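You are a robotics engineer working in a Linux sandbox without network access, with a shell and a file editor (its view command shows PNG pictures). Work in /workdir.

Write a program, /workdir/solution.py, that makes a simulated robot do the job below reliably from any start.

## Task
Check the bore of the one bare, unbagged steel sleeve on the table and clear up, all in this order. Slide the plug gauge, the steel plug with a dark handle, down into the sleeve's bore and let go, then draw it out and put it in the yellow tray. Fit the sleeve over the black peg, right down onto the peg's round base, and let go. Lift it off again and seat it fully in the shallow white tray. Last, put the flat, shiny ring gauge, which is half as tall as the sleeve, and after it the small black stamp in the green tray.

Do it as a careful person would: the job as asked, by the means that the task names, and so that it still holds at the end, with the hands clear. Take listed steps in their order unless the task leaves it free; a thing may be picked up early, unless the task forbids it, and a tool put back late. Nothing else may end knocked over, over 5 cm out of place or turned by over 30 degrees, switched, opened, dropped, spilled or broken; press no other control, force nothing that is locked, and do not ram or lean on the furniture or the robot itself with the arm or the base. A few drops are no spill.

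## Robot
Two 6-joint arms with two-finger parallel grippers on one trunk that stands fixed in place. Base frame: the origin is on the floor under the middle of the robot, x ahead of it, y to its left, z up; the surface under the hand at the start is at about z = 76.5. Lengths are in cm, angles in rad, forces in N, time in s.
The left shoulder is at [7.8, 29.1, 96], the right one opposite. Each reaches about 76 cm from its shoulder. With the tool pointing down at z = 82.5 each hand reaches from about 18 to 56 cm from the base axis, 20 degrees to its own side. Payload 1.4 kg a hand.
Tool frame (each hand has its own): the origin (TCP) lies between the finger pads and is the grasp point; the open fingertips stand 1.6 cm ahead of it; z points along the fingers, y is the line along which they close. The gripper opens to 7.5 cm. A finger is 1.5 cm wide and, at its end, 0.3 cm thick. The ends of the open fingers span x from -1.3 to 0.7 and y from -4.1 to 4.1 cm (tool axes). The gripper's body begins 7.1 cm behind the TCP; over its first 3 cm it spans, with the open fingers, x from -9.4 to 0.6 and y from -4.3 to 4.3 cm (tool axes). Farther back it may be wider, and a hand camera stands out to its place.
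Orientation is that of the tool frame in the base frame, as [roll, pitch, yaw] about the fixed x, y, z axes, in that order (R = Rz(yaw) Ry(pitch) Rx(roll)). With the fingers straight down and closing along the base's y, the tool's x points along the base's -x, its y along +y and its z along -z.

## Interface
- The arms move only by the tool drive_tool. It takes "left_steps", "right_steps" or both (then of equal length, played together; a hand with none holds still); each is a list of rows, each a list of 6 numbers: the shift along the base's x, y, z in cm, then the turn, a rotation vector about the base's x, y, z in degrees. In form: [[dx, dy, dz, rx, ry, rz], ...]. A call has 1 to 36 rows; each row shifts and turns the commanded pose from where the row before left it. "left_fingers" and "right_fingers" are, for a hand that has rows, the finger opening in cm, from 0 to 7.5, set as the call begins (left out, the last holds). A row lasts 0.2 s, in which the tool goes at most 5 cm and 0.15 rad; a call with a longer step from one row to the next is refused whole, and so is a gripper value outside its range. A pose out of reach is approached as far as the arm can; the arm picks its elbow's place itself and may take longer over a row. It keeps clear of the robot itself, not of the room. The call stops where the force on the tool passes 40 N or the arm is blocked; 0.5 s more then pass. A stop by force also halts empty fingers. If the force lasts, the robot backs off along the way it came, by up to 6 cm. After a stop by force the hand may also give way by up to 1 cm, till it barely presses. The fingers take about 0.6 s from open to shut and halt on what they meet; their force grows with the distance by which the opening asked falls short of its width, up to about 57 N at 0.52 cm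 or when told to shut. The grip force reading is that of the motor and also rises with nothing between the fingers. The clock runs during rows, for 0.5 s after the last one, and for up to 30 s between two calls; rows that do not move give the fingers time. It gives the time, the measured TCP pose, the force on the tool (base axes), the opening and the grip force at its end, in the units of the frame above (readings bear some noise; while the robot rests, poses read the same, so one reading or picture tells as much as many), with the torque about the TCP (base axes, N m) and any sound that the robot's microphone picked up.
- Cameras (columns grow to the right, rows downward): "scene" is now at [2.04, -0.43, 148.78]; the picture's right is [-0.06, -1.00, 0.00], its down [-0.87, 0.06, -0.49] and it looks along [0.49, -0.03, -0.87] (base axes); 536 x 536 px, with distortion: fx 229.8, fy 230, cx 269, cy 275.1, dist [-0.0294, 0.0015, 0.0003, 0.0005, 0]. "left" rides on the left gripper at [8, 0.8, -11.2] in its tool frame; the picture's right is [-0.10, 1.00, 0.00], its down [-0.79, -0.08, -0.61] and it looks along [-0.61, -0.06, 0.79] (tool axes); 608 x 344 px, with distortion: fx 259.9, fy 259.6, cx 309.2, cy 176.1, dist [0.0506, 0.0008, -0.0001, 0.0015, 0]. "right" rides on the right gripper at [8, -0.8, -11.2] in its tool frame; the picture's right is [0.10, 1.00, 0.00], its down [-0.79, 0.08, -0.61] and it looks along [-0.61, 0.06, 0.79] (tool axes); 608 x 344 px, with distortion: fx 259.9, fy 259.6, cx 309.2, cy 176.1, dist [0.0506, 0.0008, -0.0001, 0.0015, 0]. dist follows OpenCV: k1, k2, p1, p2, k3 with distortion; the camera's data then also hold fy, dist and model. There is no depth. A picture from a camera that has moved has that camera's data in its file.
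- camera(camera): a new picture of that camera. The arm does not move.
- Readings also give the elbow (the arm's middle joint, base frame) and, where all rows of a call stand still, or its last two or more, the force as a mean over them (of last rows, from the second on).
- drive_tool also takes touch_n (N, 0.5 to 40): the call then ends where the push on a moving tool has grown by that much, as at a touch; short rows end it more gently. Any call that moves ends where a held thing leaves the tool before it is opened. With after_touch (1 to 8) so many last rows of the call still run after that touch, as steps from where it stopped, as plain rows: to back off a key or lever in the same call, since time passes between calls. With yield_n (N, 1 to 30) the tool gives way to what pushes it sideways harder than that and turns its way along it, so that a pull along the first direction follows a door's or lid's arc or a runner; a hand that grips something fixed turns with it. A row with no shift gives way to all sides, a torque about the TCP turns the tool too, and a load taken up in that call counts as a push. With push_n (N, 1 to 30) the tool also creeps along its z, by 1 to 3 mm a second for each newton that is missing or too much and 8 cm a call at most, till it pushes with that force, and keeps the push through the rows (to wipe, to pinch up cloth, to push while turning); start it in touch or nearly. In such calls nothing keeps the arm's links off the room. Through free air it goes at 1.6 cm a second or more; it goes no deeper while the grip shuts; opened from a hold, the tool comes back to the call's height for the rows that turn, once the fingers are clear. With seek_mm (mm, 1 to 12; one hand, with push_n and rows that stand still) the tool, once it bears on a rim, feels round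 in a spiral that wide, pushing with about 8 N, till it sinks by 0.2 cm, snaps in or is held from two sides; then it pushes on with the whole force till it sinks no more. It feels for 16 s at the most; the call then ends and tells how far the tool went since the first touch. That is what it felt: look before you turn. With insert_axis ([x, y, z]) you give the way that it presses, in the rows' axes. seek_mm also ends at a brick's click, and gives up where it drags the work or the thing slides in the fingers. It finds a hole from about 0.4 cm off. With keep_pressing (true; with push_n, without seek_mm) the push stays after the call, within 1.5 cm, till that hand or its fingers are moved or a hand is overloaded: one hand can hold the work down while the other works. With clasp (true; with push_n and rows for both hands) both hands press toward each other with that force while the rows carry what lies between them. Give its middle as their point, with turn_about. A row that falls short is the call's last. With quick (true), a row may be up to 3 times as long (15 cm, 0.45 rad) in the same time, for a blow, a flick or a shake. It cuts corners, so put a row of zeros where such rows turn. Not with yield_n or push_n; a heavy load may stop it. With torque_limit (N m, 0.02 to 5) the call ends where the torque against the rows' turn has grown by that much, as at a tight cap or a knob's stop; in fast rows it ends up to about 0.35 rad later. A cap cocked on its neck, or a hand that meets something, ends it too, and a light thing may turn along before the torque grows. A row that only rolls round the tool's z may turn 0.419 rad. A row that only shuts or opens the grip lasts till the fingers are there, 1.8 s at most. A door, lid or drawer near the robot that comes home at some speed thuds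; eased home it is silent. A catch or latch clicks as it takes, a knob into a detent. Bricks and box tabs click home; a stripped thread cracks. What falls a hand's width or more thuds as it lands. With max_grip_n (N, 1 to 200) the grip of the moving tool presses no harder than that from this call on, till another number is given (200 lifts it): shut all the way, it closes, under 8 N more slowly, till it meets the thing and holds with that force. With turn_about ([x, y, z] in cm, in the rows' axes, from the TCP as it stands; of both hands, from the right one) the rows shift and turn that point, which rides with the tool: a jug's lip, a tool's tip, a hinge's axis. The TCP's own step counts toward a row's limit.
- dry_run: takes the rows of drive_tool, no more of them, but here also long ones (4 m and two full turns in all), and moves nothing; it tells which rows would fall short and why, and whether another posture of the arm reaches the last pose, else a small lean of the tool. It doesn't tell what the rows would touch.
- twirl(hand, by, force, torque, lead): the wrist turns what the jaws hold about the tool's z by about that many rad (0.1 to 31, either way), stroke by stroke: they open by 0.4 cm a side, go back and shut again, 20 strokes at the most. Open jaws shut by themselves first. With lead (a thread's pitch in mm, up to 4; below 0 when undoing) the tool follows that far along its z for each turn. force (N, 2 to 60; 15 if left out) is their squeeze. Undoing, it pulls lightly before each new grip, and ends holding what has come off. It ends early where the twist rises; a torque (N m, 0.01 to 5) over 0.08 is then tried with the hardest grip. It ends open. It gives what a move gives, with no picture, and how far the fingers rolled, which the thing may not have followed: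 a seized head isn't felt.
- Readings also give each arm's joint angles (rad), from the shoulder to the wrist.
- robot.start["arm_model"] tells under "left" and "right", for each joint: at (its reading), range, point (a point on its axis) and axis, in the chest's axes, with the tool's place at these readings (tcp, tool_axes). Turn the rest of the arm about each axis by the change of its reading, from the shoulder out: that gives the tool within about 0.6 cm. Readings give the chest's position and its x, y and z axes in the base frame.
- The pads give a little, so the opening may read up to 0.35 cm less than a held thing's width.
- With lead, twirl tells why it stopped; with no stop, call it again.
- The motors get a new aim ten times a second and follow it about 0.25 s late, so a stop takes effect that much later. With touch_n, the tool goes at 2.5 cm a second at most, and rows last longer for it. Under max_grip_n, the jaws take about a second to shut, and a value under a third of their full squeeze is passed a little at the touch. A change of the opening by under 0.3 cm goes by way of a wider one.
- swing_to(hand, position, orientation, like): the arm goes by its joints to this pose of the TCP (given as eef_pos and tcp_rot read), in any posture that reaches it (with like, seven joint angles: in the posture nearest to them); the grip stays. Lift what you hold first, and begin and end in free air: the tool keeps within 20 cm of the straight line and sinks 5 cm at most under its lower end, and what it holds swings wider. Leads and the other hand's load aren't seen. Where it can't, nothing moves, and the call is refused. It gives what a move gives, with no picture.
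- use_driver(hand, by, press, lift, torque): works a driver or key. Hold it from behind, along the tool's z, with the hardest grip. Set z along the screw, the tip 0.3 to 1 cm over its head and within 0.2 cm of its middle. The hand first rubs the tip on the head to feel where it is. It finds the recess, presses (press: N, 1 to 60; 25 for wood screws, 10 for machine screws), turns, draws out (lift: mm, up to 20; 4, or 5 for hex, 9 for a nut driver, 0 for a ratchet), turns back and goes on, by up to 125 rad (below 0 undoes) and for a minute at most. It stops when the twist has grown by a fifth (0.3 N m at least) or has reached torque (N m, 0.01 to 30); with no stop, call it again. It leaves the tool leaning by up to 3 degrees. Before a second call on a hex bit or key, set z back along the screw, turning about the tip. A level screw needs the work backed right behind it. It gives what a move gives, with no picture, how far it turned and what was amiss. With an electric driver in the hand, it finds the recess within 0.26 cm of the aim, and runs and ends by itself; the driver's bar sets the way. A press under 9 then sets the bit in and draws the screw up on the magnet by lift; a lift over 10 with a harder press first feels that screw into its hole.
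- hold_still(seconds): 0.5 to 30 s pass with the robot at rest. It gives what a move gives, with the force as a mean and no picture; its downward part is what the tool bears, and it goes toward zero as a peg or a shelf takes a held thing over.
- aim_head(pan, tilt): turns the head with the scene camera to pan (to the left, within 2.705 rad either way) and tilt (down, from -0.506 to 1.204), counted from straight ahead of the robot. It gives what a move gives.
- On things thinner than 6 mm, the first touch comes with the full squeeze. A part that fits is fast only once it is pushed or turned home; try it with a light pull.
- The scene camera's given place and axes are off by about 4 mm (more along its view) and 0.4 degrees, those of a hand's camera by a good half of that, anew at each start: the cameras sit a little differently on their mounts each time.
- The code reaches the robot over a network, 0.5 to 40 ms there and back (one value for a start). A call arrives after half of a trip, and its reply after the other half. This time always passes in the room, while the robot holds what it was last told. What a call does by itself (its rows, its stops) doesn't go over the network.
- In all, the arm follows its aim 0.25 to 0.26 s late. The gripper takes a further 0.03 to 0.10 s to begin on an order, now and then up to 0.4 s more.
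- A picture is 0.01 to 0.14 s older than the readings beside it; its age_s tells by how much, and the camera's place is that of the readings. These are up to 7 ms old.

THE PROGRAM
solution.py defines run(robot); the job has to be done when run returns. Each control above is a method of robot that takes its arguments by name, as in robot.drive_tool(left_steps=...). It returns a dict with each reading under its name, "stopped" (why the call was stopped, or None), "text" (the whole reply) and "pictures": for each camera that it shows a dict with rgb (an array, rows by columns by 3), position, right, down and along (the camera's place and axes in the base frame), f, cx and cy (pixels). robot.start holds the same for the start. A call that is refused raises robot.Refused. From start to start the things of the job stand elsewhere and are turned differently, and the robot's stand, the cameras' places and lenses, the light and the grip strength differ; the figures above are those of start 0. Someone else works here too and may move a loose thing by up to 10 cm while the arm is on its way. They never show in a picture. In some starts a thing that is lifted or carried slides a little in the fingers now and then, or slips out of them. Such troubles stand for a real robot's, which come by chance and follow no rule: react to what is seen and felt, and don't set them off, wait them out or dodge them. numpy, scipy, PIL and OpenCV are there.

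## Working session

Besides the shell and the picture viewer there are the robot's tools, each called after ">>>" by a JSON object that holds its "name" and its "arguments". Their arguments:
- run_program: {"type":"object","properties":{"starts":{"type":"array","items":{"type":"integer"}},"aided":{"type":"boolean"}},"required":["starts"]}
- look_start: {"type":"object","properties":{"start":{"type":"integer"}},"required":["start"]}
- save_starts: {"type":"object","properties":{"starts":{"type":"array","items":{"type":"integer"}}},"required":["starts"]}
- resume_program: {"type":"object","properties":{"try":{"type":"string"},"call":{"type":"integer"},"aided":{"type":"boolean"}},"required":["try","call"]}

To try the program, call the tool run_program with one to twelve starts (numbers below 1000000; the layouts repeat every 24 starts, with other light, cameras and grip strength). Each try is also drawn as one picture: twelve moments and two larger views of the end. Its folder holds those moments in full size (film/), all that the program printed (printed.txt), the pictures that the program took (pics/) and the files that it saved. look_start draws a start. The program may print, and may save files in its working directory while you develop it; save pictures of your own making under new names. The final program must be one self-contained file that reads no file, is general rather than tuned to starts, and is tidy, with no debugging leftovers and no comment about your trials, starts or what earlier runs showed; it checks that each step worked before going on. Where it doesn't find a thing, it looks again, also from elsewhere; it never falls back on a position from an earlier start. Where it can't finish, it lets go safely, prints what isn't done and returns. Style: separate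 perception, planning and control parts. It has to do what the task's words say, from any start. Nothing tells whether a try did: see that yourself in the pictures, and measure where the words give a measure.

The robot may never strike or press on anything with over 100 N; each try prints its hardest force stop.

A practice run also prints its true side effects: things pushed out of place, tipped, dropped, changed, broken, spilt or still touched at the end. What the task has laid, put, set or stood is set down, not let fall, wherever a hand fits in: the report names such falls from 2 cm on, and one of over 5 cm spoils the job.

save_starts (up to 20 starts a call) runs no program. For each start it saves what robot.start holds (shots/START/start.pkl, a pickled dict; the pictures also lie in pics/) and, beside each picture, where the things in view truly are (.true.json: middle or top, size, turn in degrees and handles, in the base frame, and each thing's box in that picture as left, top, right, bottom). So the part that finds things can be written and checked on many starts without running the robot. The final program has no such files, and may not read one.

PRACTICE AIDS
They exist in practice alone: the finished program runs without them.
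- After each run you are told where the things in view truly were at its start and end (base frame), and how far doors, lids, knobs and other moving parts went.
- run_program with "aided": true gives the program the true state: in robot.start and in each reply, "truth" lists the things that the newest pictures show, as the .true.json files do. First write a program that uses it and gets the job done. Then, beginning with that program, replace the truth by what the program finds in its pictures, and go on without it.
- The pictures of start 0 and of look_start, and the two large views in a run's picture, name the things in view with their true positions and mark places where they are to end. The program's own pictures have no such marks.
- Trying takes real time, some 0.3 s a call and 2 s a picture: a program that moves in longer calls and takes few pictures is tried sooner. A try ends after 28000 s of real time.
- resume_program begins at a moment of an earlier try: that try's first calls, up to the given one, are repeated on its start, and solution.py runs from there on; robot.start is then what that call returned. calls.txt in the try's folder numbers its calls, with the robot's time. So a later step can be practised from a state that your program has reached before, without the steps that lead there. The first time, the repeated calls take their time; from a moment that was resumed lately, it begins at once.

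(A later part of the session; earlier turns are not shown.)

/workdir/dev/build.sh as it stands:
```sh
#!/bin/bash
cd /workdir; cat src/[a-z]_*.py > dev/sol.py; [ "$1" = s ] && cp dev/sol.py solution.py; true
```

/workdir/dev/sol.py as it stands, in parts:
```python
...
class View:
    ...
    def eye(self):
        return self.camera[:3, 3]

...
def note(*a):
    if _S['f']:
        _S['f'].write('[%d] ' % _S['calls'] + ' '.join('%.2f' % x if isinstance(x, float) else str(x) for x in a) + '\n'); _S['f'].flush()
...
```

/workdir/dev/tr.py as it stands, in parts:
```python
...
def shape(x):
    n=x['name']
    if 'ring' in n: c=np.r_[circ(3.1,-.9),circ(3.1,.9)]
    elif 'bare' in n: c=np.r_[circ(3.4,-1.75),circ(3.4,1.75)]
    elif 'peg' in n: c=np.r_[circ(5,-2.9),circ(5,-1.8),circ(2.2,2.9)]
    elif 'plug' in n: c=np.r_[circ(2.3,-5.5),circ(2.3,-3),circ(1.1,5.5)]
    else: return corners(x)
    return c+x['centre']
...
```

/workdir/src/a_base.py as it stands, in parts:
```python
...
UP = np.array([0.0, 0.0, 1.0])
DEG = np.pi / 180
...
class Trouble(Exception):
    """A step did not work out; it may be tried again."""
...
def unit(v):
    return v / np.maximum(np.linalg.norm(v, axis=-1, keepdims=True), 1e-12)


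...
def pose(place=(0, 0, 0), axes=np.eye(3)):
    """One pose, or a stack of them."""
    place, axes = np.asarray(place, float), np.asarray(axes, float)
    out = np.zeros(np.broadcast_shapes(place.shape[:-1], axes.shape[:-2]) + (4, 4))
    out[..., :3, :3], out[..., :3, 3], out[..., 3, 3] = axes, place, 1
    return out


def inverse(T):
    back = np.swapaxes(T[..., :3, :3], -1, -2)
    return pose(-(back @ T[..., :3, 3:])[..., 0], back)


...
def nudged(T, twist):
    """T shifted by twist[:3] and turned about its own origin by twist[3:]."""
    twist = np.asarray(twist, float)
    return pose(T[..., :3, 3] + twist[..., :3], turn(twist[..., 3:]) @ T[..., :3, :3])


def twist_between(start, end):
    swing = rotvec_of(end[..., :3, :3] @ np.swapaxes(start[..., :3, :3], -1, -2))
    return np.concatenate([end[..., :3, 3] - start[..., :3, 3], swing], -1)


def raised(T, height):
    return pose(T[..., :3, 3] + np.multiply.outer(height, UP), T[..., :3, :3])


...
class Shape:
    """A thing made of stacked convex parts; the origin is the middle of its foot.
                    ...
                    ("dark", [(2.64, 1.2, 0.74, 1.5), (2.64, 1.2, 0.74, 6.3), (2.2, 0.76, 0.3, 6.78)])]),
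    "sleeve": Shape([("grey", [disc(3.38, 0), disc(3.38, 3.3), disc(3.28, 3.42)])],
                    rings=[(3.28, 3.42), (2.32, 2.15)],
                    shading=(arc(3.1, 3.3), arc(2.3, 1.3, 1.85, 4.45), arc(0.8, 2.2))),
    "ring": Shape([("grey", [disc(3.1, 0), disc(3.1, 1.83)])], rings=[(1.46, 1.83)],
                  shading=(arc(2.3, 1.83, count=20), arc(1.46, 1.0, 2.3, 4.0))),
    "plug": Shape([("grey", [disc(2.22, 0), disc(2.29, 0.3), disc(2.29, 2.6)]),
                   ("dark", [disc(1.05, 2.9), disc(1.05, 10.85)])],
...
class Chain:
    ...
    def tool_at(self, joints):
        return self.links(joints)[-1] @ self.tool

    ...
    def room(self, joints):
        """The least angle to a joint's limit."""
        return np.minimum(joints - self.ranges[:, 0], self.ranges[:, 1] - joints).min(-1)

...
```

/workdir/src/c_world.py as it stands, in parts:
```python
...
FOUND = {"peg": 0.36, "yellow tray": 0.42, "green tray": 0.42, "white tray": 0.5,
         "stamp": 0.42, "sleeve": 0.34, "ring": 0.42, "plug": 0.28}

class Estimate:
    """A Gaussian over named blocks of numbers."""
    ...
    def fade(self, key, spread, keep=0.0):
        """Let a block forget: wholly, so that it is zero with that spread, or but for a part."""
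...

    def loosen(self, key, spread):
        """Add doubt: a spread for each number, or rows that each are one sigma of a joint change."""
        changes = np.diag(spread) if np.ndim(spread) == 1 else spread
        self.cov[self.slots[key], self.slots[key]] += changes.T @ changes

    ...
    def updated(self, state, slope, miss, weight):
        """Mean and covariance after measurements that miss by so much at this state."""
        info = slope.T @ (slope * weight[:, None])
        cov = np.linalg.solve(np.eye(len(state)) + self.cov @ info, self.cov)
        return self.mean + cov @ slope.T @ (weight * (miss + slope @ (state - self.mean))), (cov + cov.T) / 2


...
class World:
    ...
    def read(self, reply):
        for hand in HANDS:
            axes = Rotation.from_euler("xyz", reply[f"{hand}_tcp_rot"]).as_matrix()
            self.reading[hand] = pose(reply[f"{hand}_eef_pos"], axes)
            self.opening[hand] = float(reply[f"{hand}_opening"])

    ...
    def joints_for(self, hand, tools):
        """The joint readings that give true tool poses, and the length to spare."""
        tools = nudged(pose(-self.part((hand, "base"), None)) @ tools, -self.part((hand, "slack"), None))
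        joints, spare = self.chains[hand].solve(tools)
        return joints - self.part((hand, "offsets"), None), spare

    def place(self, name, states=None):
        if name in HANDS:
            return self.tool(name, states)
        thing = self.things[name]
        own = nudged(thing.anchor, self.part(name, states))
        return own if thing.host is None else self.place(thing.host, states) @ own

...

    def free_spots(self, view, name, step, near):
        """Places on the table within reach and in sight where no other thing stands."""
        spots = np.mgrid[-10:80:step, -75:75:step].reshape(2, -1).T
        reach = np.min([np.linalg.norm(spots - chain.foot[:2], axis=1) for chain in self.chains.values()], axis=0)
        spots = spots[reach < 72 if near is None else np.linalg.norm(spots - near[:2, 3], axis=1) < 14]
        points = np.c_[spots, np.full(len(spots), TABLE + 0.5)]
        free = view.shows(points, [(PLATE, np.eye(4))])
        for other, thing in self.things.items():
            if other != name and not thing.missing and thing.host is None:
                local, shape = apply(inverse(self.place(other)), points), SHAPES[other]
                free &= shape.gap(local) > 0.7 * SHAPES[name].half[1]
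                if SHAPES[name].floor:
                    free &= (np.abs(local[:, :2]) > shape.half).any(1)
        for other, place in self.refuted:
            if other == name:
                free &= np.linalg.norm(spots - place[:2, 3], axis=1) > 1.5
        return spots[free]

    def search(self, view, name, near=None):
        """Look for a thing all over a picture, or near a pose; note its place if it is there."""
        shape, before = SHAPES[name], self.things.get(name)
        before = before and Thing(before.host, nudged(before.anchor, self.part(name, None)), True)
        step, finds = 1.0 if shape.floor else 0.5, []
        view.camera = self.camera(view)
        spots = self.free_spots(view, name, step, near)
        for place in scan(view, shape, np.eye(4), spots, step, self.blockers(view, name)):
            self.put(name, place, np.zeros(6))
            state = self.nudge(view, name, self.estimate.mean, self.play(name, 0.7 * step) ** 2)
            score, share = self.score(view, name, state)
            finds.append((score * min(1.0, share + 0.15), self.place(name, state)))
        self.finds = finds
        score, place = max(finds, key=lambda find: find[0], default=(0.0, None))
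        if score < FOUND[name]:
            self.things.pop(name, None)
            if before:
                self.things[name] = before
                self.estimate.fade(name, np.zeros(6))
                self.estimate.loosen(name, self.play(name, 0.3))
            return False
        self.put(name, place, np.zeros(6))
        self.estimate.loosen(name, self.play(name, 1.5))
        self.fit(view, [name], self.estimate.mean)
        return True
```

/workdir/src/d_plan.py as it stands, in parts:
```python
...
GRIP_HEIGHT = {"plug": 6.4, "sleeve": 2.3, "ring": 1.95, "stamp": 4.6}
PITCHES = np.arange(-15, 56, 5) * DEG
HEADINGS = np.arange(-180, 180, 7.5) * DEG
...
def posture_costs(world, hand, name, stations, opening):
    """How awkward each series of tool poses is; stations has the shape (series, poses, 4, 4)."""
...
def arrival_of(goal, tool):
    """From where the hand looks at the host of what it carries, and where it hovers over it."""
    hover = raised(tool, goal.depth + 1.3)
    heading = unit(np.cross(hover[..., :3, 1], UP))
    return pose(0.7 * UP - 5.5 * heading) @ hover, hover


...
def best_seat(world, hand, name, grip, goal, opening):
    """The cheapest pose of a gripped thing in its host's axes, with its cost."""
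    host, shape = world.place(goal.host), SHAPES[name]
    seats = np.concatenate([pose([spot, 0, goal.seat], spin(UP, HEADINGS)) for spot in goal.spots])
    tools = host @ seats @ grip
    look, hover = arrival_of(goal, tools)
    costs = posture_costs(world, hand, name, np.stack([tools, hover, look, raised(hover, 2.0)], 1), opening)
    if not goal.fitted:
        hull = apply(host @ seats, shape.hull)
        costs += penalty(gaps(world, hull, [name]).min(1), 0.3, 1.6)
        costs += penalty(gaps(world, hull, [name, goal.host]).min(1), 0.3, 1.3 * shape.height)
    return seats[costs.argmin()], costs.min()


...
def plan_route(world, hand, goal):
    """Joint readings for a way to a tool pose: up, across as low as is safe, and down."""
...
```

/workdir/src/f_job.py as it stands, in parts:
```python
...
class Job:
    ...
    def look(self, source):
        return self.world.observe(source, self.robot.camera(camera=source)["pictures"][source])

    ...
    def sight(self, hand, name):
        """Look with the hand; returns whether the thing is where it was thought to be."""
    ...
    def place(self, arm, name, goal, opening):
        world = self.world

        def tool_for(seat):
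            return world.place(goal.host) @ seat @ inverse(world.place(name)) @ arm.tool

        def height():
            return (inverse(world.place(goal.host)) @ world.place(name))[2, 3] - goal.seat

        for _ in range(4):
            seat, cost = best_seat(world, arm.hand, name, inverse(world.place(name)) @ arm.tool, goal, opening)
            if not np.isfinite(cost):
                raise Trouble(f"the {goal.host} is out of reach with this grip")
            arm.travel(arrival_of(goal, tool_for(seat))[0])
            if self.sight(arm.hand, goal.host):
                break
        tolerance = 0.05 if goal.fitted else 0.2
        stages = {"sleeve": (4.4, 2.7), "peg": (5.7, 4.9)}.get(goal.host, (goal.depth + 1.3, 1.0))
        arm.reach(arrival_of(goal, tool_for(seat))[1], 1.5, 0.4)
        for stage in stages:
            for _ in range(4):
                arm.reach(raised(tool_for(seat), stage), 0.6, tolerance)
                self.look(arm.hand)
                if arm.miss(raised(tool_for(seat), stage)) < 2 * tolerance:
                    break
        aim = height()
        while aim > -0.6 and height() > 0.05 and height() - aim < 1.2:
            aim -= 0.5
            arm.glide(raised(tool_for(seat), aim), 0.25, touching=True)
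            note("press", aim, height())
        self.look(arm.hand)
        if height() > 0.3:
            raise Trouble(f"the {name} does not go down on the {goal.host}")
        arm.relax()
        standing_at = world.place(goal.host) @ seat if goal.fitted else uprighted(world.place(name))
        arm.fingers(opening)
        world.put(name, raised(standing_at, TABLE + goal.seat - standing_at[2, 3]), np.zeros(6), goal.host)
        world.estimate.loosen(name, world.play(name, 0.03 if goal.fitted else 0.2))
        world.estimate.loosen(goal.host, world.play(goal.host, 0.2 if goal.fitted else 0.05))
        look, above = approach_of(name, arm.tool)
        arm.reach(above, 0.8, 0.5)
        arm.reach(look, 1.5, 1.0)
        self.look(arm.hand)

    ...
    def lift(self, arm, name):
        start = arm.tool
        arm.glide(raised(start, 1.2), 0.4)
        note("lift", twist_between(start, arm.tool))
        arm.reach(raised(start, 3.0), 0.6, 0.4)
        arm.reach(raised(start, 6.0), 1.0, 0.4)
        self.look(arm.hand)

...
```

```bash
cd /workdir; cat > src/e_control.py <<'E'


# ======================================================================================
# Control
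# ======================================================================================

STIFFNESS = np.array([80, 80, 80, 10, 10, 10]) * 100.0
FRICTION = np.array([2.0, 11.0, 7.5, 4.2, 4.5, 3.2]) * 1e-3
SCATTER, CREEP = 2.5e-3, 1.5e-3


class Stopped(Trouble):
    """A move ended before its time."""


class Arm:
    """Moves one hand.

    Its soft joints trail their aim by a bias, by their friction and by the weight that the hand
    bears. These are estimated as it goes, and the aim leads the joints by as much.
    """

    def __init__(self, robot, world, hand):
        self.robot, self.world, self.hand, self.chain = robot, world, hand, world.chains[hand]
        self.aim, self.lag = world.joints(hand), Estimate()
        self.lag.fade("bias", np.full(6, SCATTER))
        self.lag.set("friction", FRICTION, 0.35 * FRICTION)
        self.bear(0.0)

    @property
    def tool(self):
        return self.world.tool(self.hand)

    @property
    def opening(self):
        return self.world.opening[self.hand]

    @property
    def load(self):
        return self.world.load(self.hand)

    def held(self):
        """The pose of the load in tool axes; without one, that of the tool."""
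        return inverse(self.tool) @ self.world.place(self.load) if self.load else np.eye(4)

    def bear(self, weight):
        """From the next move on carry so many newtons; below zero, press down with them."""
        self.lag.set("weight", [weight], np.array([0.15 * abs(weight)]))

    def lag_terms(self, joints, sense):
        """The matrix that turns bias, friction and weight into each joint's lag."""
        probes = joints + Estimate.STEP * np.eye(7, 6, -1)
        heights = (self.world.tool(self.hand, joints=probes) @ self.held() @ pose(1.5 * UP))[:, 2, 3]
        return np.c_[np.eye(6), np.diag(sense), (heights[1:] - heights[0]) / Estimate.STEP / STIFFNESS]

    def aim_for(self, joints, sense):
        return joints + self.lag_terms(joints, sense) @ self.lag.mean

    def learn(self, before, sense):
        """Refine the lag from where a free move has come to rest."""
        after = self.world.joints(self.hand)
        travel = min(np.abs(after - before).sum(), 1.0)
        self.lag.loosen("bias", np.full(6, 0.3e-3 + 1.5e-3 * np.sqrt(travel)))
        self.lag.loosen("friction", 0.2 * FRICTION * np.sqrt(travel))
        rub = self.aim - self.aim_for(after, np.zeros(6))
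        slid = (sense != 0) & (np.abs(after - before) > CREEP)
        telling = slid | (np.abs(rub) > self.lag.mean[self.lag.slots["friction"]])
        terms = self.lag_terms(after, np.where(slid, sense, np.sign(rub)))
        miss = self.aim - after - terms @ self.lag.mean
        weight = telling / (SCATTER ** 2 + (0.2 * miss) ** 2)
        self.lag.mean, self.lag.cov = self.lag.updated(self.lag.mean, terms, miss, weight)

    def drive(self, rows, **options):
        for first in range(0, len(rows), 36):
            reply = self.robot.drive_tool(**{f"{self.hand}_steps": rows[first:first + 36].tolist()}, **options)
            self.world.read(reply)
            if reply["stopped"] or "out of reach" in reply["text"]:
                self.aim = self.aim_for(self.world.joints(self.hand), np.zeros(6))
                raise Stopped(reply["stopped"] or "a pose was out of reach")

    def send(self, aims):
        tools = self.chain.tool_at(np.r_[self.aim[None], aims])
        rows = twist_between(tools[:-1], tools[1:]) / [1, 1, 1, DEG, DEG, DEG]
        split = int(np.ceil(max(np.linalg.norm(rows[:, :3], axis=1).max() / 4.8,
                                np.linalg.norm(rows[:, 3:], axis=1).max() / 8.3, 1)))
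        self.aim = aims[-1]
        self.drive(np.r_[np.repeat(rows / split, split, axis=0), np.zeros((1, 6))])

    def run(self, path, pace, touching=False):
        """Lead the joints' readings through a path, at a pace in cm a row, easing in and out."""
        before = self.world.joints(self.hand)
        path = np.r_[before[None], path]
        steps = twist_between(self.chain.tool_at(path[:-1]), self.chain.tool_at(path[1:]))
        spans = np.maximum(np.linalg.norm(steps[:, :3], axis=1) / pace, np.linalg.norm(steps[:, 3:], axis=1) / 0.09)
        marks = np.r_[0, np.cumsum(spans + 1e-6)]
        count = int(np.ceil(marks[-1])) + 2 * (marks[-1] > 3)
        speeds = np.minimum(np.minimum(np.arange(1, count + 1), np.arange(count, 0, -1)), 3)
        times = marks[-1] * np.cumsum(speeds) / speeds.sum()
        aims, last, sense = [], before, np.zeros(6)
        for joints in np.stack([np.interp(times, marks, column) for column in path.T], 1):
            moving = np.abs(joints - last) > CREEP
            sense, last = np.where(moving, np.sign(joints - last), sense), np.where(moving, joints, last)
            aims.append(self.aim_for(joints, sense))
        self.send(np.array(aims))
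        if not touching:
            self.learn(before, sense)

    def glide(self, goal, pace, touching=False):
        """Go straight to a true tool pose."""
        line = nudged(self.tool, np.linspace(0, 1, 9)[1:, None] * twist_between(self.tool, goal))
        joints, spare = self.world.joints_for(self.hand, line)
        if spare.min() < 0 or self.chain.room(joints[-1]) < 0:
            raise Trouble("a pose is out of reach")
        self.run(joints, pace, touching)

    def miss(self, goal):
        """How far the fingers, or the foot of what they hold, are from where a goal puts them."""
        shift = (goal @ self.held() - self.tool @ self.held())[:3, 3]
        return max(np.linalg.norm(shift * [1, 1, 0.6]), 8 * np.linalg.norm(twist_between(self.tool, goal)[3:]))

    def reach(self, goal, pace, tolerance):
        """Go straight to a pose and correct until the readings agree with it."""
        for _ in range(4):
            if self.miss(goal) < tolerance:
                break
            self.glide(goal, pace)

    def travel(self, goal):
        """Go to a pose over whatever is in the way."""
        start, end = plan_route(self.world, self.hand, goal)
        self.reach(self.world.tool(self.hand, joints=start), 2.0, 0.5)
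        self.run(np.linspace(self.world.joints(self.hand), end, 20)[1:], 2.2 if self.load else 3.5)
        self.reach(goal, 1.5, 0.6)

    def press(self, force):
        """Stay where the hand is and press straight down with so many newtons."""
        self.bear(-force)
        self.send(np.linspace(self.aim, self.aim_for(self.world.joints(self.hand), np.zeros(6)), 4)[1:])

    def fingers(self, opening):
        self.drive(np.zeros((2, 6)), **{f"{self.hand}_fingers": float(opening)})
E
python - <<'E'
import re
p='/workdir/src/c_world.py';s=open(p).read()
s=s.replace('''    def loosen(self, key, spread):''','''    def set(self, key, mean, spread):
        self.fade(key, spread)
        self.mean[self.slots[key]] = mean

    def loosen(self, key, spread):''')
s=s.replace('''"stamp": 0.42, "sleeve": 0.34, "ring": 0.42, "plug": 0.28}''','''"stamp": 0.42, "ring": 0.38, "sleeve": 0.3, "plug": 0.28}''')
s=s.replace('''            finds.append((score * min(1.0, share + 0.15), self.place(name, state)))''','''            remote = 0 if shape.floor else np.clip((self.distance(place[None, :2, 3])[0] - 55) / 12, 0, 1)
            finds.append((score * min(1.0, share + 0.15) * (1 - 0.35 * remote), self.place(name, state)))''')
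s=s.replace('''    def free_spots(self''','''    def distance(self, spots):
        """How far spots on the table are from the nearer arm's foot."""
        return np.min([np.linalg.norm(spots - chain.foot[:2], axis=1) for chain in self.chains.values()], axis=0)

    def free_spots(self''')
s=s.replace('''        reach = np.min([np.linalg.norm(spots - chain.foot[:2], axis=1) for chain in self.chains.values()], axis=0)
        spots = spots[reach < 72 if''','''        spots = spots[self.distance(spots) < 72 if''')
open(p,'w').write(s)
p='/workdir/src/a_base.py';s=open(p).read()
a=s.index('    "sleeve": Shape(');b=s.index('    "ring": Shape(');c=s.index('    "plug": Shape(')
s=s[:a]+s[b:c]+s[a:b]+s[c:]
open(p,'w').write(s)
p='/workdir/src/d_plan.py';s=open(p).read()
s=s.replace('PITCHES =','WEIGHT = {"plug": 3.7, "sleeve": 4.2, "ring": 3.2, "stamp": 0.5}\nPITCHES =')
s=s.replace('''    """From where the hand looks at the host of what it carries, and where it hovers over it."""
    hover = raised(tool, goal.depth + 1.3)
    heading = unit(np.cross(hover[..., :3, 1], UP))
    return pose(0.7 * UP - 5.5 * heading) @ hover, hover
''','''    """Where the hand hovers over the host of what it carries."""
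    return raised(tool, goal.depth + 1.8)
''')
s=s.replace('''    look, hover = arrival_of(goal, tools)
    costs = posture_costs(world, hand, name, np.stack([tools, hover, look, raised(hover, 2.0)], 1), opening)''','''    hover = arrival_of(goal, tools)
    costs = posture_costs(world, hand, name, np.stack([tools, hover, raised(hover, 1.5)], 1), opening)''')
open(p,'w').write(s)
p='/workdir/src/f_job.py';s=open(p).read()
a=s.index('        for _ in range(4):\n            seat, cost');b=s.index('        standing_at =')
s=s[:a]+'''        for _ in range(4):
            seat, cost = best_seat(world, arm.hand, name, inverse(arm.held()), goal, opening)
            if not np.isfinite(cost):
                raise Trouble(f"the {goal.host} is out of reach with this grip")
            arm.travel(arrival_of(goal, tool_for(seat)))
            if self.sight(arm.hand, goal.host):
                break
        tolerance = 0.1 if goal.fitted else 0.25
        for stage in {"sleeve": (4.2, 2.7), "peg": (5.4,)}.get(goal.host, (goal.depth + 0.7, 1.0)):
            for _ in range(3):
                arm.reach(raised(tool_for(seat), stage), 0.6, tolerance)
                self.look(arm.hand)
                if arm.miss(raised(tool_for(seat), stage)) < 1.6 * tolerance:
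                    break
        arm.glide(raised(tool_for(seat), -0.2), 0.3, touching=True)
        note("down", height(), twist_between(arm.tool, tool_for(seat)))
        for _ in range(6):
            before = height()
            arm.press(3.0 if before < 0.3 else 7.0)
            note("press", height(), twist_between(arm.tool, tool_for(seat)))
            if before - height() < 0.1:
                break
        self.look(arm.hand)
        note("seated", height())
        if height() > 0.3:
            raise Trouble(f"the {name} does not go down on the {goal.host}")
        arm.press(0.0)
'''+s[b:]
s=s.replace('''        arm.glide(raised(start, 1.2), 0.4)
        note("lift", twist_between(start, arm.tool))
        arm.reach(raised(start, 3.0), 0.6, 0.4)
        arm.reach(raised(start, 6.0), 1.0, 0.4)
''','''        arm.bear(WEIGHT[name])
        host = world_host
        for rise in (1.0, 3.0, 5.5):
            arm.glide(raised(start, rise), 0.4 if rise < 2 else 0.6)
            note("lift", twist_between(start, arm.tool), arm.lag.mean[-1:])
'''.replace("        host = world_host\n",""))
open(p,'w').write(s)
E
dev/build.sh s; python -c "import solution"
```

```text
(no output)
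```

>>> {"name": "run_program", "arguments": {"starts": [5,0], "aided": true}}

```text
start 5: the program ran to its end; ended at 277 s after 192 calls; force stops 0; side effects: none; picture: runs/008_start5/film.png
truly, at the start (base frame, cm): plug gauge middle [29.5, -13.5, 82.0], turned -172.0 degrees; sleeve's bore top [29.0, -4.0, 76.5], turned 151.0 degrees; yellow sample tray top [38.4, -26.6, 76.7], turned -3.0 degrees; bare steel sleeve middle [29.0, -4.0, 78.2], turned 151.0 degrees; base of the gauge peg top [46.0, -8.0, 77.6], turned 90.0 degrees; white to-measure tray top [57.0, -6.5, 76.8], turned 90.0 degrees; 30 mm ring gauge middle [31.5, 32.5, 77.4], turned -101.0 degrees; green bore-ok tray top [48.9, 31.8, 76.7], turned 88.0 degrees; pre-inked inspection stamp middle [30.3, 14.3, 79.9], turned -103.0 degrees; yellow sample tray middle [38.4, -26.6, 78.2], turned -3.0 degrees; black bore gauge peg middle [46.0, -8.0, 79.4], turned 90.0 degrees; bagged steel sleeve middle [65.3, -34.5, 78.3], turned 34.0 degrees; bagged steel sleeve middle [66.3, -26.5, 78.3], turned 112.0 degrees; bagged steel sleeve middle [64.0, -42.5, 78.3], turned 53.0 degrees; bagged steel sleeve middle [66.3, -18.9, 78.3], turned -172.0 degrees; white to-measure tray middle [57.0, -6.5, 77.5], turned 90.0 degrees
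truly, at the end (base frame, cm): plug gauge middle [33.8, -26.3, 82.4], turned 163.0 degrees; sleeve's bore top [56.9, -9.6, 76.9], turned 130.0 degrees; yellow sample tray top [38.4, -26.6, 76.7], turned -3.0 degrees; bare steel sleeve middle [56.9, -9.6, 78.6], turned 130.0 degrees; base of the gauge peg top [46.0, -8.0, 77.6], turned 90.0 degrees; white to-measure tray top [57.0, -6.5, 76.8], turned 90.0 degrees; 30 mm ring gauge middle [49.0, 34.9, 77.8], turned -111.0 degrees; green bore-ok tray top [48.9, 31.8, 76.7], turned 88.0 degrees; pre-inked inspection stamp middle [47.7, 27.5, 80.3], turned -5.0 degrees; green water bottle middle [45.0, -72.0, 89.1], turned 90.0 degrees; yellow sample tray middle [38.4, -26.6, 78.2], turned -3.0 degrees

start 0: the program ran to its end; ended at 122 s after 80 calls; force stops 0; side effects: sleeve is still touched; picture: runs/008_start0/film.png
truly, at the start (base frame, cm): plug gauge middle [36.2, -22.4, 82.0], turned 127.0 degrees; sleeve's bore top [28.7, -12.0, 76.5], turned 18.0 degrees; yellow sample tray top [50.2, -27.7, 76.7], turned 79.0 degrees; bare steel sleeve middle [28.7, -12.0, 78.2], turned 18.0 degrees; base of the gauge peg top [46.0, -8.0, 77.6], turned 90.0 degrees; white to-measure tray top [57.0, -6.5, 76.8], turned 90.0 degrees; 30 mm ring gauge middle [35.5, 33.3, 77.4], turned 36.0 degrees; green bore-ok tray top [49.0, 22.0, 76.7], turned 90.0 degrees; pre-inked inspection stamp middle [37.9, 13.8, 79.9], turned 27.0 degrees; green bore-ok tray middle [49.0, 22.0, 78.2], turned 90.0 degrees; lid middle [45.0, -72.0, 101.3], turned 90.0 degrees; green water bottle middle [45.0, -72.0, 89.1], turned 90.0 degrees; black bore gauge peg middle [46.0, -8.0, 79.4], turned 90.0 degrees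; yellow sample tray middle [50.2, -27.7, 78.2], turned 79.0 degrees; white to-measure tray middle [57.0, -6.5, 77.5], turned 90.0 degrees; bagged steel sleeve middle [64.0, -42.5, 78.3], turned 53.0 degrees
truly, at the end (base frame, cm): plug gauge middle [49.7, -30.7, 82.4], turned 108.0 degrees; sleeve's bore top [46.0, -8.0, 80.5], turned 3.0 degrees; yellow sample tray top [50.2, -27.7, 76.7], turned 79.0 degrees; bare steel sleeve middle [46.0, -8.0, 82.3], turned 3.0 degrees; base of the gauge peg top [46.0, -8.0, 77.6], turned 90.0 degrees; 30 mm ring gauge middle [35.5, 33.3, 77.4], turned 36.0 degrees; green bore-ok tray top [49.0, 22.0, 76.7], turned 90.0 degrees; pre-inked inspection stamp middle [37.9, 13.8, 79.9], turned 27.0 degrees; black bore gauge peg middle [46.0, -8.0, 79.4], turned 90.0 degrees; white to-measure tray middle [57.0, -6.5, 77.5], turned 90.0 degrees; yellow sample tray middle [50.2, -27.7, 78.2], turned 79.0 degrees; bagged steel sleeve middle [66.3, -18.9, 78.3], turned -172.0 degrees; bagged steel sleeve middle [69.0, -11.5, 78.3], turned -70.0 degrees; bagged steel sleeve middle [66.3, -26.5, 78.3], turned 112.0 degrees; green bore-ok tray middle [49.0, 22.0, 78.2], turned 90.0 degrees; bagged steel sleeve middle [72.8, -22.6, 78.3], turned -93.0 degrees
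fit the sleeve over the peg: the sleeve does not go down on the peg
```

```bash
cd /workdir; cat runs/008_start5/dev.txt | grep -v search | cut -c1-200
```

```text
[4] look 1 scene d0.00/0.0 
[4] plan plug sleeve right pitch 0 heading 38 w 2.10
[6]   fingers right 5.10 -> 5.11 0.00 t 27.50
[7] look 2 right d0.81/3.1 peg 0.75/0.4[-0.3 0.2 -0.0] yel 0.69/0.5 whi 0.49/0.4 sta 0.57/0.9[-0.3 0.2 -0.0] rin 0.72/0.9[-0.4 0.1 0.0] sle 0.65/0.8[-0.3 0.1 0.0] plu 0.52/1.0[-0.3 0.2 0.0]
[7] plan plug sleeve right pitch 0 heading 30 w 2.10
[9]   reach 4.04->0.06 (tol 0.20) in 2
[10] look 3 right d0.23/0.3 yel 0.60/0.5 sta 0.51/1.0[-0.3 0.2 -0.0] rin 0.73/0.7[-0.4 0.2 0.0] sle 0.68/0.6[-0.3 0.2 0.0] plu 0.54/1.0[-0.2 0.2 0.0]
[11]   reach 1.25->0.12 (tol 0.20) in 1
[12] look 4 right d0.06/0.1 yel 0.58/0.5 sta 0.49/1.0[-0.3 0.3 -0.0] sle 0.68/0.5[-0.3 0.2 0.0] plu 0.54/0.9[-0.2 0.2 0.0]
[13]   fingers right 0.00 -> 2.15 59.60 t 34.70
[14] lift [-0.1  -0.09  0.68 -0.    0.    0.  ] [4.46]
[15] lift [-0.02 -0.08  2.99 -0.    0.    0.  ] [4.25]
[16] lift [ 0.12  0.    5.55  0.   -0.   -0.  ] [4.19]
[17] look 5 right d0.13/0.3 yel 0.65/0.5 sta 0.57/1.0[-0.3 0.3 -0.0] rin 0.71/0.9[-0.4 0.3 0.0] sle 0.70/1.0[-0.3 0.1 0.1] plu 0.60/0.6[-0.2 0.2 0.0 t0/0]
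[19] look 6 right d0.16/0.6 peg 0.51/1.0[-0.3 0.2 0.0] whi 0.66/0.7 sta 0.59/0.6[-0.3 0.3 -0.0] sle 0.49/0.6[-0.3 0.1 0.0] plu 0.46/0.6[-0.3 0.2 -0.0 t1/0]
[21]   reach 0.59->0.09 (tol 0.10) in 2
[22] look 7 right d0.13/0.2 peg 0.51/1.0[-0.3 0.2 0.0] whi 0.64/0.7 sta 0.62/0.5[-0.3 0.4 -0.0] sle 0.53/0.6[-0.3 0.1 0.0] plu 0.43/0.6[-0.2 0.2 -0.0 t1/0]
[23]   reach 0.94->0.08 (tol 0.10) in 1
[24] look 8 right d0.13/0.3 peg 0.54/1.0[-0.3 0.2 0.0] whi 0.65/0.5 sta 0.64/0.4[-0.3 0.4 -0.0] sle 0.55/0.6[-0.3 0.1 0.0] plu 0.49/0.5[-0.3 0.2 0.0 t1/0]
[28]   reach 0.19->0.10 (tol 0.10) in 4
[29] look 9 right d0.10/0.1 peg 0.54/1.0[-0.3 0.2 0.0] whi 0.63/0.5 sta 0.63/0.4[-0.3 0.4 -0.0] sle 0.54/0.6[-0.3 0.1 0.0] plu 0.50/0.5[-0.2 0.2 0.0 t0/0]
[30] down 0.50 [-0.08 -0.08 -0.5  -0.    0.01 -0.  ]
[31] press 0.26 [-0.06 -0.12 -0.26 -0.    0.01 -0.  ]
[32] press 0.25 [-0.06 -0.13 -0.25 -0.    0.01 -0.  ]
[33] look 10 right d0.13/0.1 peg 0.56/1.0[-0.3 0.2 0.0] whi 0.69/0.3 sta 0.56/0.3[-0.3 0.5 -0.0] sle 0.55/0.6[-0.3 0.1 0.0]
[33] seated 0.26
[35]   fingers right 5.10 -> 5.15 0.10 t 59.50
[38] look 11 right d0.13/0.2 peg 0.45/1.0[-0.3 0.2 0.0] whi 0.67/0.6 sle 0.54/0.7[-0.3 0.0 0.0] plu 0.47/0.4[-0.3 0.1 -0.0]
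[38] plan plug yellow tray right pitch 0 heading 45 w 2.10
[40]   fingers right 5.10 -> 5.15 0.20 t 67.50
[41] look 12 right d0.07/0.1 peg 0.46/1.0[-0.3 0.2 0.0] whi 0.66/0.6 sle 0.54/0.7[-0.3 0.0 0.0] plu 0.49/0.4[-0.3 0.1 -0.0]
[41] plan plug yellow tray right pitch 0 heading 45 w 2.10
[42]   reach 4.28->0.10 (tol 0.20) in 1
[43] look 13 right d0.08/0.1 peg 0.53/0.9[-0.3 0.2 0.0] whi 0.68/0.3 sle 0.55/0.6[-0.3 0.0 0.0] plu 0.50/0.4[-0.3 0.1 -0.0]
[44]   reach 1.21->0.07 (tol 0.20) in 1
[45] look 14 right d0.05/0.1 peg 0.56/0.8[-0.3 0.2 0.0] whi? 0.71/0.3 sle 0.51/0.5[-0.3 0.1 0.0] plu 0.54/0.4[-0.3 0.1 0.0]
[46]   fingers right 0.00 -> 2.15 59.90 t 74.80
[47] lift [-0.01 -0.06  0.8  -0.    0.   -0.  ] [4.23]
[48] lift [-0.01 -0.01  2.95 -0.    0.   -0.  ] [4.12]
[49] lift [ 0.08  0.05  5.59  0.01 -0.   -0.  ] [4.22]
[50] look 15 right d0.11/0.2 peg 0.52/1.0[-0.3 0.2 0.0] whi 0.64/0.7 sta 0.59/0.6[-0.3 0.5 -0.0] sle 0.53/0.7[-0.3 0.1 0.0] plu 0.44/0.6[-0.3 0.1 0.1 t1/0]
[52] look 16 right d0.43/0.8 peg 0.56/0.9[-0.4 0.2 0.0] yel 0.72/0.7 sle 0.50/0.4[-0.4 0.1 0.0] plu 0.61/0.6[-0.1 0.2 -0.1 t1/1]
[53]   reach 0.99->0.18 (tol 0.25) in 1
[54] look 17 right d0.07/0.1 peg 0.62/0.9[-0.4 0.2 0.0] yel 0.73/0.6 sle 0.41/0.3[-0.3 0.0 0.0] plu 0.59/0.6[-0.1 0.1 -0.1 t1/0]
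[55]   reach 1.87->0.14 (tol 0.25) in 1
[56] look 18 right d0.07/0.1 peg 0.64/0.5[-0.4 0.1 0.0] yel 0.71/0.6 plu 0.47/0.6[-0.1 0.1 -0.1 t1/0]
[57] down 0.20 [ 0.05 -0.08 -0.2  -0.    0.   -0.  ]
[58] press 0.19 [ 0.04 -0.09 -0.19 -0.    0.   -0.  ]
[59] look 19 right d0.07/0.1 peg 0.65/0.5[-0.4 0.2 0.0] yel 0.72/0.6 plu 0.44/0.6[-0.1 0.1 -0.1 t1/0]
[59] seated 0.17
[61]   fingers right 5.10 -> 5.15 0.00 t 94.80
[64] look 20 right d0.09/0.1 peg 0.58/0.6[-0.4 0.2 0.0] yel 0.72/0.9 sle 0.71/0.7[-0.3 0.0 0.0] plu 0.55/1.0[-0.1 0.1 -0.2]
[64] plan sleeve peg right pitch 10 heading 52 w 6.76
[67]   fingers right 7.50 -> 7.49 0.00 t 104.70
[68] look 21 right d0.39/1.1 peg 0.54/1.0[-0.4 0.2 0.0] whi 0.69/0.4 sle 0.69/1.0[-0.4 0.0 0.0]
[68] plan sleeve peg right pitch 10 heading 52 w 6.76
[69]   reach 3.64->0.09 (tol 0.12) in 1
[70] look 22 right d0.01/0.3 peg 0.55/0.9[-0.4 0.2 0.0] sle 0.63/1.0[-0.4 0.1 0.0]
[73]   reach 2.07->0.03 (tol 0.12) in 3
[74] look 23 right d0.15/0.4 peg 0.60/0.5[-0.4 0.2 0.0] sle 0.60/1.0[-0.4 0.1 0.0]
[76]   reach 0.14->0.11 (tol 0.12) in 2
[77]   fingers right 0.00 -> 6.75 60.20 t 114.80
[78] lift [ 0.11 -0.02  1.04  0.    0.   -0.  ] [4.12]
[79] lift [-0.01 -0.06  2.93 -0.   -0.    0.  ] [4.17]
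[80] lift [-0.06 -0.04  5.4   0.   -0.    0.  ] [4.2]
[81] look 24 right d0.13/0.2 peg 0.58/1.0[-0.4 0.2 0.0] whi 0.73/0.3 sle 0.34/0.9[-0.4 0.1 0.1 t0/1]
[83] look 25 right d0.35/0.7 peg 0.60/0.5[-0.4 0.2 0.0] gre 0.54/0.5 whi 0.58/0.4 sle 0.51/0.9[-0.3 0.2 -0.1 t1/2]
[87]   reach 0.89->0.16 (tol 0.10) in 4
[88] look 26 right d0.07/0.1 peg 0.64/0.6[-0.3 0.2 0.0] gre 0.51/0.4 whi 0.57/0.5 sle 0.60/0.9[-0.4 0.2 -0.0 t1/1]
[89] down 1.54 [ 0.08 -0.06 -1.54 -0.01  0.   -0.  ]
[90] press 1.25 [ 0.16 -0.   -1.25 -0.01  0.   -0.  ]
[91] press 0.78 [ 0.15  0.01 -0.77 -0.02  0.    0.  ]
[92] press -0.09 [ 0.12  0.08  0.1  -0.02  0.    0.  ]
[93] press -0.06 [ 0.08  0.07  0.06 -0.02  0.    0.  ]
[94] look 27 right d0.18/0.1 peg 0.46/0.8[-0.4 0.2 0.0] gre 0.31/0.3 whi 0.57/0.4 sle 0.50/0.6[-0.3 0.2 0.1 t0/1]
[94] seated 0.14
[96]   fingers right 7.50 -> 7.49 0.10 t 141.20
[99] look 28 right d0.25/0.3 peg 0.49/0.9[-0.1 0.3 0.0] gre 0.56/0.6 whi 0.55/0.9 sle 0.55/0.6[-0.1 0.2 -0.0]
[99] plan sleeve white tray right pitch 30 heading 30 w 6.76
[101]   fingers right 7.50 -> 7.49 0.10 t 149.40
[102] look 29 right d0.31/0.6 peg 0.47/0.8[-0.2 0.2 0.0] gre 0.49/1.0 whi 0.57/0.8 sle 0.58/0.6[-0.2 0.2 -0.1]
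[102] plan sleeve white tray right pitch 30 heading 30 w 6.76
[104]   reach 4.41->0.03 (tol 0.12) in 2
[105] look 30 right d0.07/0.3 peg 0.53/0.8[-0.2 0.2 0.0] gre 0.45/0.9 whi 0.58/0.7 sle 0.59/0.6[-0.2 0.2 -0.1]
[106]   reach 2.05->0.08 (tol 0.12) in 1
[107] look 31 right d0.16/0.2 peg 0.52/0.8[-0.2 0.2 -0.0] gre 0.40/0.6 whi 0.57/0.4 sle 0.54/0.6[-0.1 0.3 -0.1]
[108]   reach 0.14->0.11 (tol 0.12) in 1
[109]   fingers right 0.00 -> 6.75 59.90 t 157.80
[110] lift [ 0.12 -0.01  0.96  0.   -0.01  0.  ] [3.82]
[111] lift [ 0.09 -0.01  2.94 -0.   -0.   -0.  ] [3.68]
[112] lift [-0.02 -0.09  5.46 -0.    0.    0.  ] [3.74]
[113] look 32 right d0.20/0.3 peg 0.56/0.3[-0.2 0.2 -0.0] gre 0.46/0.9 whi 0.59/0.4 sle 0.33/0.9[-0.2 0.4 -0.1 t0/0]
[117] look 33 right d0.28/0.2 peg 0.71/0.3[-0.2 0.3 -0.0] gre 0.58/0.4 whi 0.58/0.7 sle 0.33/0.9[-0.2 0.4 -0.0 t6/7]
[118]   reach 0.97->0.10 (tol 0.25) in 1
[119] look 34 right d0.06/0.3 peg 0.76/0.3[-0.2 0.3 -0.0] whi 0.70/0.6 sle 0.31/0.9[-0.2 0.3 0.1 t0/1]
[120]   reach 0.80->0.22 (tol 0.25) in 1
[121] look 35 right d0.16/0.3 peg 0.75/0.3[-0.3 0.3 -0.0] whi 0.58/0.8 sle 0.60/0.9[-0.3 0.3 0.0 t1/0]
[123]   reach 0.46->0.13 (tol 0.25) in 2
[124] look 36 right d0.11/0.2 whi 0.72/0.7 sle 0.61/0.9[-0.1 0.4 0.0 t1/0]
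[125] down 0.71 [-0.4  -0.18 -0.71 -0.01  0.02 -0.  ]
[126] press -0.05 [ 0.43  0.12  0.05  0.01 -0.02 -0.  ]
[127] press 0.06 [ 0.44  0.1  -0.06  0.01 -0.02 -0.  ]
[128] look 37 right d0.16/0.4 peg 0.75/0.3[-0.3 0.3 -0.0] whi 0.62/0.8 sle 0.60/0.9[-0.3 0.4 0.1 t2/1]
[128] seated 0.22
[130]   fingers right 7.50 -> 7.49 0.00 t 181.30
[133] look 38 right d0.25/0.6 peg 0.78/0.3[-0.3 0.3 -0.0] gre 0.55/0.5 whi 0.66/0.7 sle 0.59/1.0[-0.3 0.3 -0.0]
[133] plan ring green tray left pitch 5 heading 7 w 6.20
[136]   fingers left 7.50 -> 7.49 0.10 t 196.50
[137] look 39 left d0.61/2.8 gre 0.52/0.3 whi 0.61/0.4 sta 0.46/0.6[-0.4 0.4 -0.0] rin 0.47/1.0[-0.4 0.3 0.0]
[137] plan ring green tray left pitch 5 heading 7 w 6.20
[140]   reach 4.22->0.09 (tol 0.12) in 3
[141] look 40 left d0.17/0.4 whi 0.65/0.4 rin 0.31/1.0[-0.4 0.3 0.0]
[142]   reach 1.35->0.05 (tol 0.12) in 1
[143] look 41 left d0.05/0.2 rin 0.27/1.0[-0.4 0.3 0.0]
[144]   fingers left 0.00 -> 6.12 59.90 t 205.40
[145] lift [ 0.05  0.    0.99 -0.   -0.   -0.  ] [3.17]
[146] lift [ 0.04  0.02  3.01 -0.   -0.   -0.  ] [3.12]
[147] lift [-0.03 -0.01  5.49 -0.    0.    0.  ] [3.1]
[148] look 42 left d0.10/0.3 whi 0.64/0.5 sta 0.49/0.4[-0.4 0.4 -0.0] rin 0.36/0.9[-0.4 0.2 0.0 t0/0]
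[150] look 43 left d0.29/0.2 gre 0.78/0.7 rin 0.32/0.9[-0.4 0.3 -0.0 t0/0]
[151]   reach 0.84->0.10 (tol 0.25) in 1
[152] look 44 left d0.05/0.1 gre 0.76/0.7 rin 0.35/0.9[-0.4 0.3 0.0 t1/0]
[153]   reach 1.80->0.11 (tol 0.25) in 1
[154] look 45 left d0.09/0.2 gre 0.71/0.7 rin 0.35/0.9[-0.5 0.3 0.0 t1/0]
[155] down 0.21 [ 0.14  0.   -0.21  0.   -0.   -0.  ]
[156] press 0.16 [ 0.17  0.01 -0.16  0.    0.   -0.  ]
[157] look 46 left d0.10/0.2 gre 0.61/0.7 rin 0.36/0.9[-0.6 0.3 0.0 t0/0]
[157] seated 0.22
[159]   fingers left 7.50 -> 7.49 0.10 t 224.60
[162] look 47 left d0.24/0.4 gre 0.77/0.9 whi 0.58/0.3 rin 0.76/1.0[-0.4 0.3 -0.2]
[162] plan stamp green tray left pitch 5 heading -103 w 2.40
[164]   fingers left 5.40 -> 5.38 0.00 t 237.10
[165] look 48 left d0.30/1.0 peg 0.64/0.8[-0.3 0.3 -0.0] whi 0.53/0.6 sta 0.54/1.0[-0.4 0.3 -0.0] sle 0.29/0.7[-0.3 0.4 -0.1]
[165] plan stamp green tray left pitch 5 heading -103 w 2.40
[166]   reach 4.16->0.08 (tol 0.20) in 1
[167] look 49 left d0.18/0.3 peg 0.56/0.8[-0.3 0.3 -0.0] whi 0.50/0.3 sta 0.55/1.0[-0.4 0.3 -0.0]
[168]   reach 1.22->0.15 (tol 0.20) in 1
[169] look 50 left d0.05/0.1 peg 0.54/0.8[-0.3 0.3 -0.0] sta 0.50/1.0[-0.4 0.3 -0.0]
[170]   fingers left 0.00 -> 2.42 60.30 t 244.80
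[171] lift [-0.06  0.12  0.9   0.    0.   -0.  ] [0.5]
[172] lift [-0.06  0.02  3.06  0.    0.   -0.  ] [0.5]
[173] lift [ 0.02 -0.02  5.51 -0.   -0.    0.  ] [0.5]
[174] look 51 left d0.07/0.2 peg 0.62/1.0[-0.3 0.3 -0.0] whi 0.52/0.5 sta 0.50/0.6[-0.5 -0.1 -0.2 t0/1] sle 0.45/0.4[-0.2 0.4 -0.1]
[176] look 52 left d0.25/0.7 gre 0.77/0.7 whi 0.60/0.6 sta 0.50/0.6[0.1 0.2 -0.2 t1/3] rin 0.77/1.0[-0.4 0.4 -0.2] sle 0.54/0.3[-0.3 0.4 -0.1]
[177]   reach 0.90->0.08 (tol 0.25) in 1
[178] look 53 left d0.12/0.2 gre 0.76/0.7 whi 0.65/0.5 sta 0.49/0.6[0.1 0.2 -0.3 t4/1] rin 0.76/1.0[-0.4 0.4 -0.2]
[179]   reach 1.75->0.11 (tol 0.25) in 1
[180] look 54 left d0.15/0.1 gre 0.60/0.7 whi 0.61/0.4 sta 0.45/0.5[0.2 0.1 -0.4 t4/8] rin 0.76/1.0[-0.4 0.4 -0.2]
[181]   reach 1.18->0.10 (tol 0.25) in 1
[182] look 55 left d0.11/0.1 gre 0.75/0.7 whi 0.58/0.4 sta 0.50/0.5[0.3 0.1 -0.6 t4/1] rin 0.76/1.0[-0.4 0.4 -0.2]
[183] down -0.14 [ 0.02  0.07  0.13  0.   -0.   -0.01]
[184] press -0.27 [ 0.06  0.06  0.27  0.   -0.   -0.01]
[185] press -0.27 [ 0.04  0.04  0.27  0.   -0.   -0.01]
[186] look 56 left d0.04/0.1 gre 0.74/0.6 whi 0.60/0.4 sta 0.48/0.5[0.3 0.1 -0.7 t4/0] rin 0.75/1.0[-0.4 0.4 -0.2]
[186] seated -0.27
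[188]   fingers left 5.40 -> 5.42 0.00 t 268.90
[191] look 57 left d0.11/0.3 gre 0.79/0.8 whi 0.68/0.7 sta 0.37/1.0[0.0 0.3 -0.2] rin 0.77/1.0[-0.4 0.4 -0.2] sle 0.27/0.6[-0.3 0.3 -0.1]
[192] end 400.91 44.69
```

```bash
cd /workdir; tail -42 runs/008_start0/dev.txt | cut -c1-200
```

```text
[38]   reach 1.22->0.03 (tol 0.20) in 1
[39] look 13 right d0.08/0.3 yel 0.43/0.4 sle 0.41/0.5[0.1 0.1 0.1] plu 0.51/0.4[0.1 0.2 0.0]
[40]   fingers right 0.00 -> 2.14 57.10 t 67.70
[41] lift [-0.04 -0.01  0.89 -0.    0.    0.  ] [4.02]
[42] lift [-0.03 -0.08  2.94 -0.   -0.    0.  ] [4.13]
[43] lift [ 0.01  0.    5.41 -0.    0.    0.  ] [4.18]
[44] look 14 right d0.08/0.3 peg? 0.49/0.3[0.2 -0.0 -0.0] yel 0.47/0.5 whi 0.53/0.3 sle 0.41/0.6[0.1 0.1 0.1] plu 0.40/0.6[0.1 0.2 0.2 t0/1]
[46] look 15 right d0.22/0.7 peg 0.67/0.3[0.1 -0.0 -0.0] yel 0.72/0.8 whi 0.67/0.7 plu 0.48/0.6[0.0 -0.1 -0.0 t1/1]
[47]   reach 0.79->0.06 (tol 0.25) in 1
[48] look 16 right d0.03/0.2 peg 0.64/0.3[0.1 -0.0 -0.0] yel 0.71/0.7 whi 0.65/0.7 plu 0.45/0.6[-0.0 -0.0 -0.1 t1/0]
[49]   reach 1.81->0.13 (tol 0.25) in 1
[50] look 17 right d0.05/0.2 yel 0.71/0.7 whi 0.56/0.6 plu 0.40/0.6[0.0 -0.1 -0.1 t1/0]
[51] down 0.12 [ 0.02 -0.05 -0.12 -0.    0.   -0.  ]
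[52] press 0.05 [-0.08  0.07 -0.05 -0.    0.01 -0.  ]
[53] look 18 right d0.08/0.1 yel 0.71/0.7 whi 0.61/0.5 plu 0.40/0.6[0.0 -0.1 -0.0 t1/1]
[53] seated 0.15
[55]   fingers right 5.10 -> 5.15 0.10 t 88.00
[58] look 19 right d0.11/0.1 peg 0.72/0.4[0.1 -0.0 -0.0] yel 0.72/0.8 whi 0.70/0.8 plu 0.45/1.0[0.1 -0.0 -0.2]
[58] plan sleeve peg right pitch 5 heading 45 w 6.76
[60]   fingers right 7.50 -> 7.51 0.10 t 96.70
[61] look 20 right d0.26/1.0 peg 0.71/0.3[0.1 -0.0 -0.0] yel 0.47/0.5 whi 0.48/0.3 sle 0.58/1.0[0.1 0.1 0.1]
[61] plan sleeve peg right pitch 5 heading 45 w 6.76
[63]   reach 3.53->0.11 (tol 0.12) in 2
[64] look 21 right d0.21/0.4 yel 0.42/0.3 sle 0.61/1.0[0.1 0.1 0.1]
[65]   reach 2.05->0.10 (tol 0.12) in 1
[66] look 22 right d0.03/0.4 sle 0.50/1.0[0.1 0.1 0.1]
[67]   fingers right 0.00 -> 6.77 56.70 t 103.90
[68] lift [ 0.06 -0.01  1.04 -0.   -0.   -0.  ] [4.06]
[69] lift [-0.03 -0.08  2.85 -0.    0.    0.  ] [4.25]
[70] lift [-0.03 -0.06  5.45 -0.   -0.   -0.  ] [4.32]
[71] look 23 right d0.08/0.5 yel 0.45/0.4 whi 0.64/0.3 sle 0.31/0.9[0.1 0.1 0.1 t0/2]
[73] look 24 right d0.16/0.3 peg 0.63/0.6[0.1 -0.1 0.0] yel 0.61/0.3 gre 0.58/0.5 whi 0.64/0.5 sta 0.52/0.6[0.3 0.1 -0.0] sle 0.27/0.9[0.1 -0.1 0.0 t1/1]
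[74]   reach 0.88->0.10 (tol 0.10) in 1
[75] look 25 right d0.02/0.1 peg 0.62/0.6[0.1 -0.1 0.0] yel 0.58/0.3 gre 0.59/0.5 whi 0.63/0.5 sta 0.54/0.5[0.3 0.1 -0.0] sle 0.53/0.9[0.1 -0.1 0.0 t1/1]
[76]   reach 0.18->0.06 (tol 0.10) in 1
[77] look 26 right d0.05/0.1 peg 0.62/0.6[0.1 -0.1 0.0] yel 0.57/0.3 gre 0.61/0.5 whi 0.63/0.5 sta 0.52/0.6[0.3 0.1 -0.0] sle 0.53/0.9[0.1 -0.0 0.0 t1/0]
[78] down 2.64 [ 0.04  0.03 -2.64 -0.    0.01  0.  ]
[79] press 2.65 [ 0.11  0.04 -2.65 -0.    0.01 -0.  ]
[80] look 27 right d0.27/0.2 peg 0.61/0.5[0.1 -0.1 0.0] yel 0.52/0.3 gre 0.56/0.5 whi 0.55/0.4 sta 0.53/0.4[0.3 0.1 -0.0] sle 0.63/0.9[0.1 -0.1 -0.1 t1/1]
[80] seated 2.84
[80] PRINT fit the sleeve over the peg: the sleeve does not go down on the peg
[80] end 187.18 26.42
```

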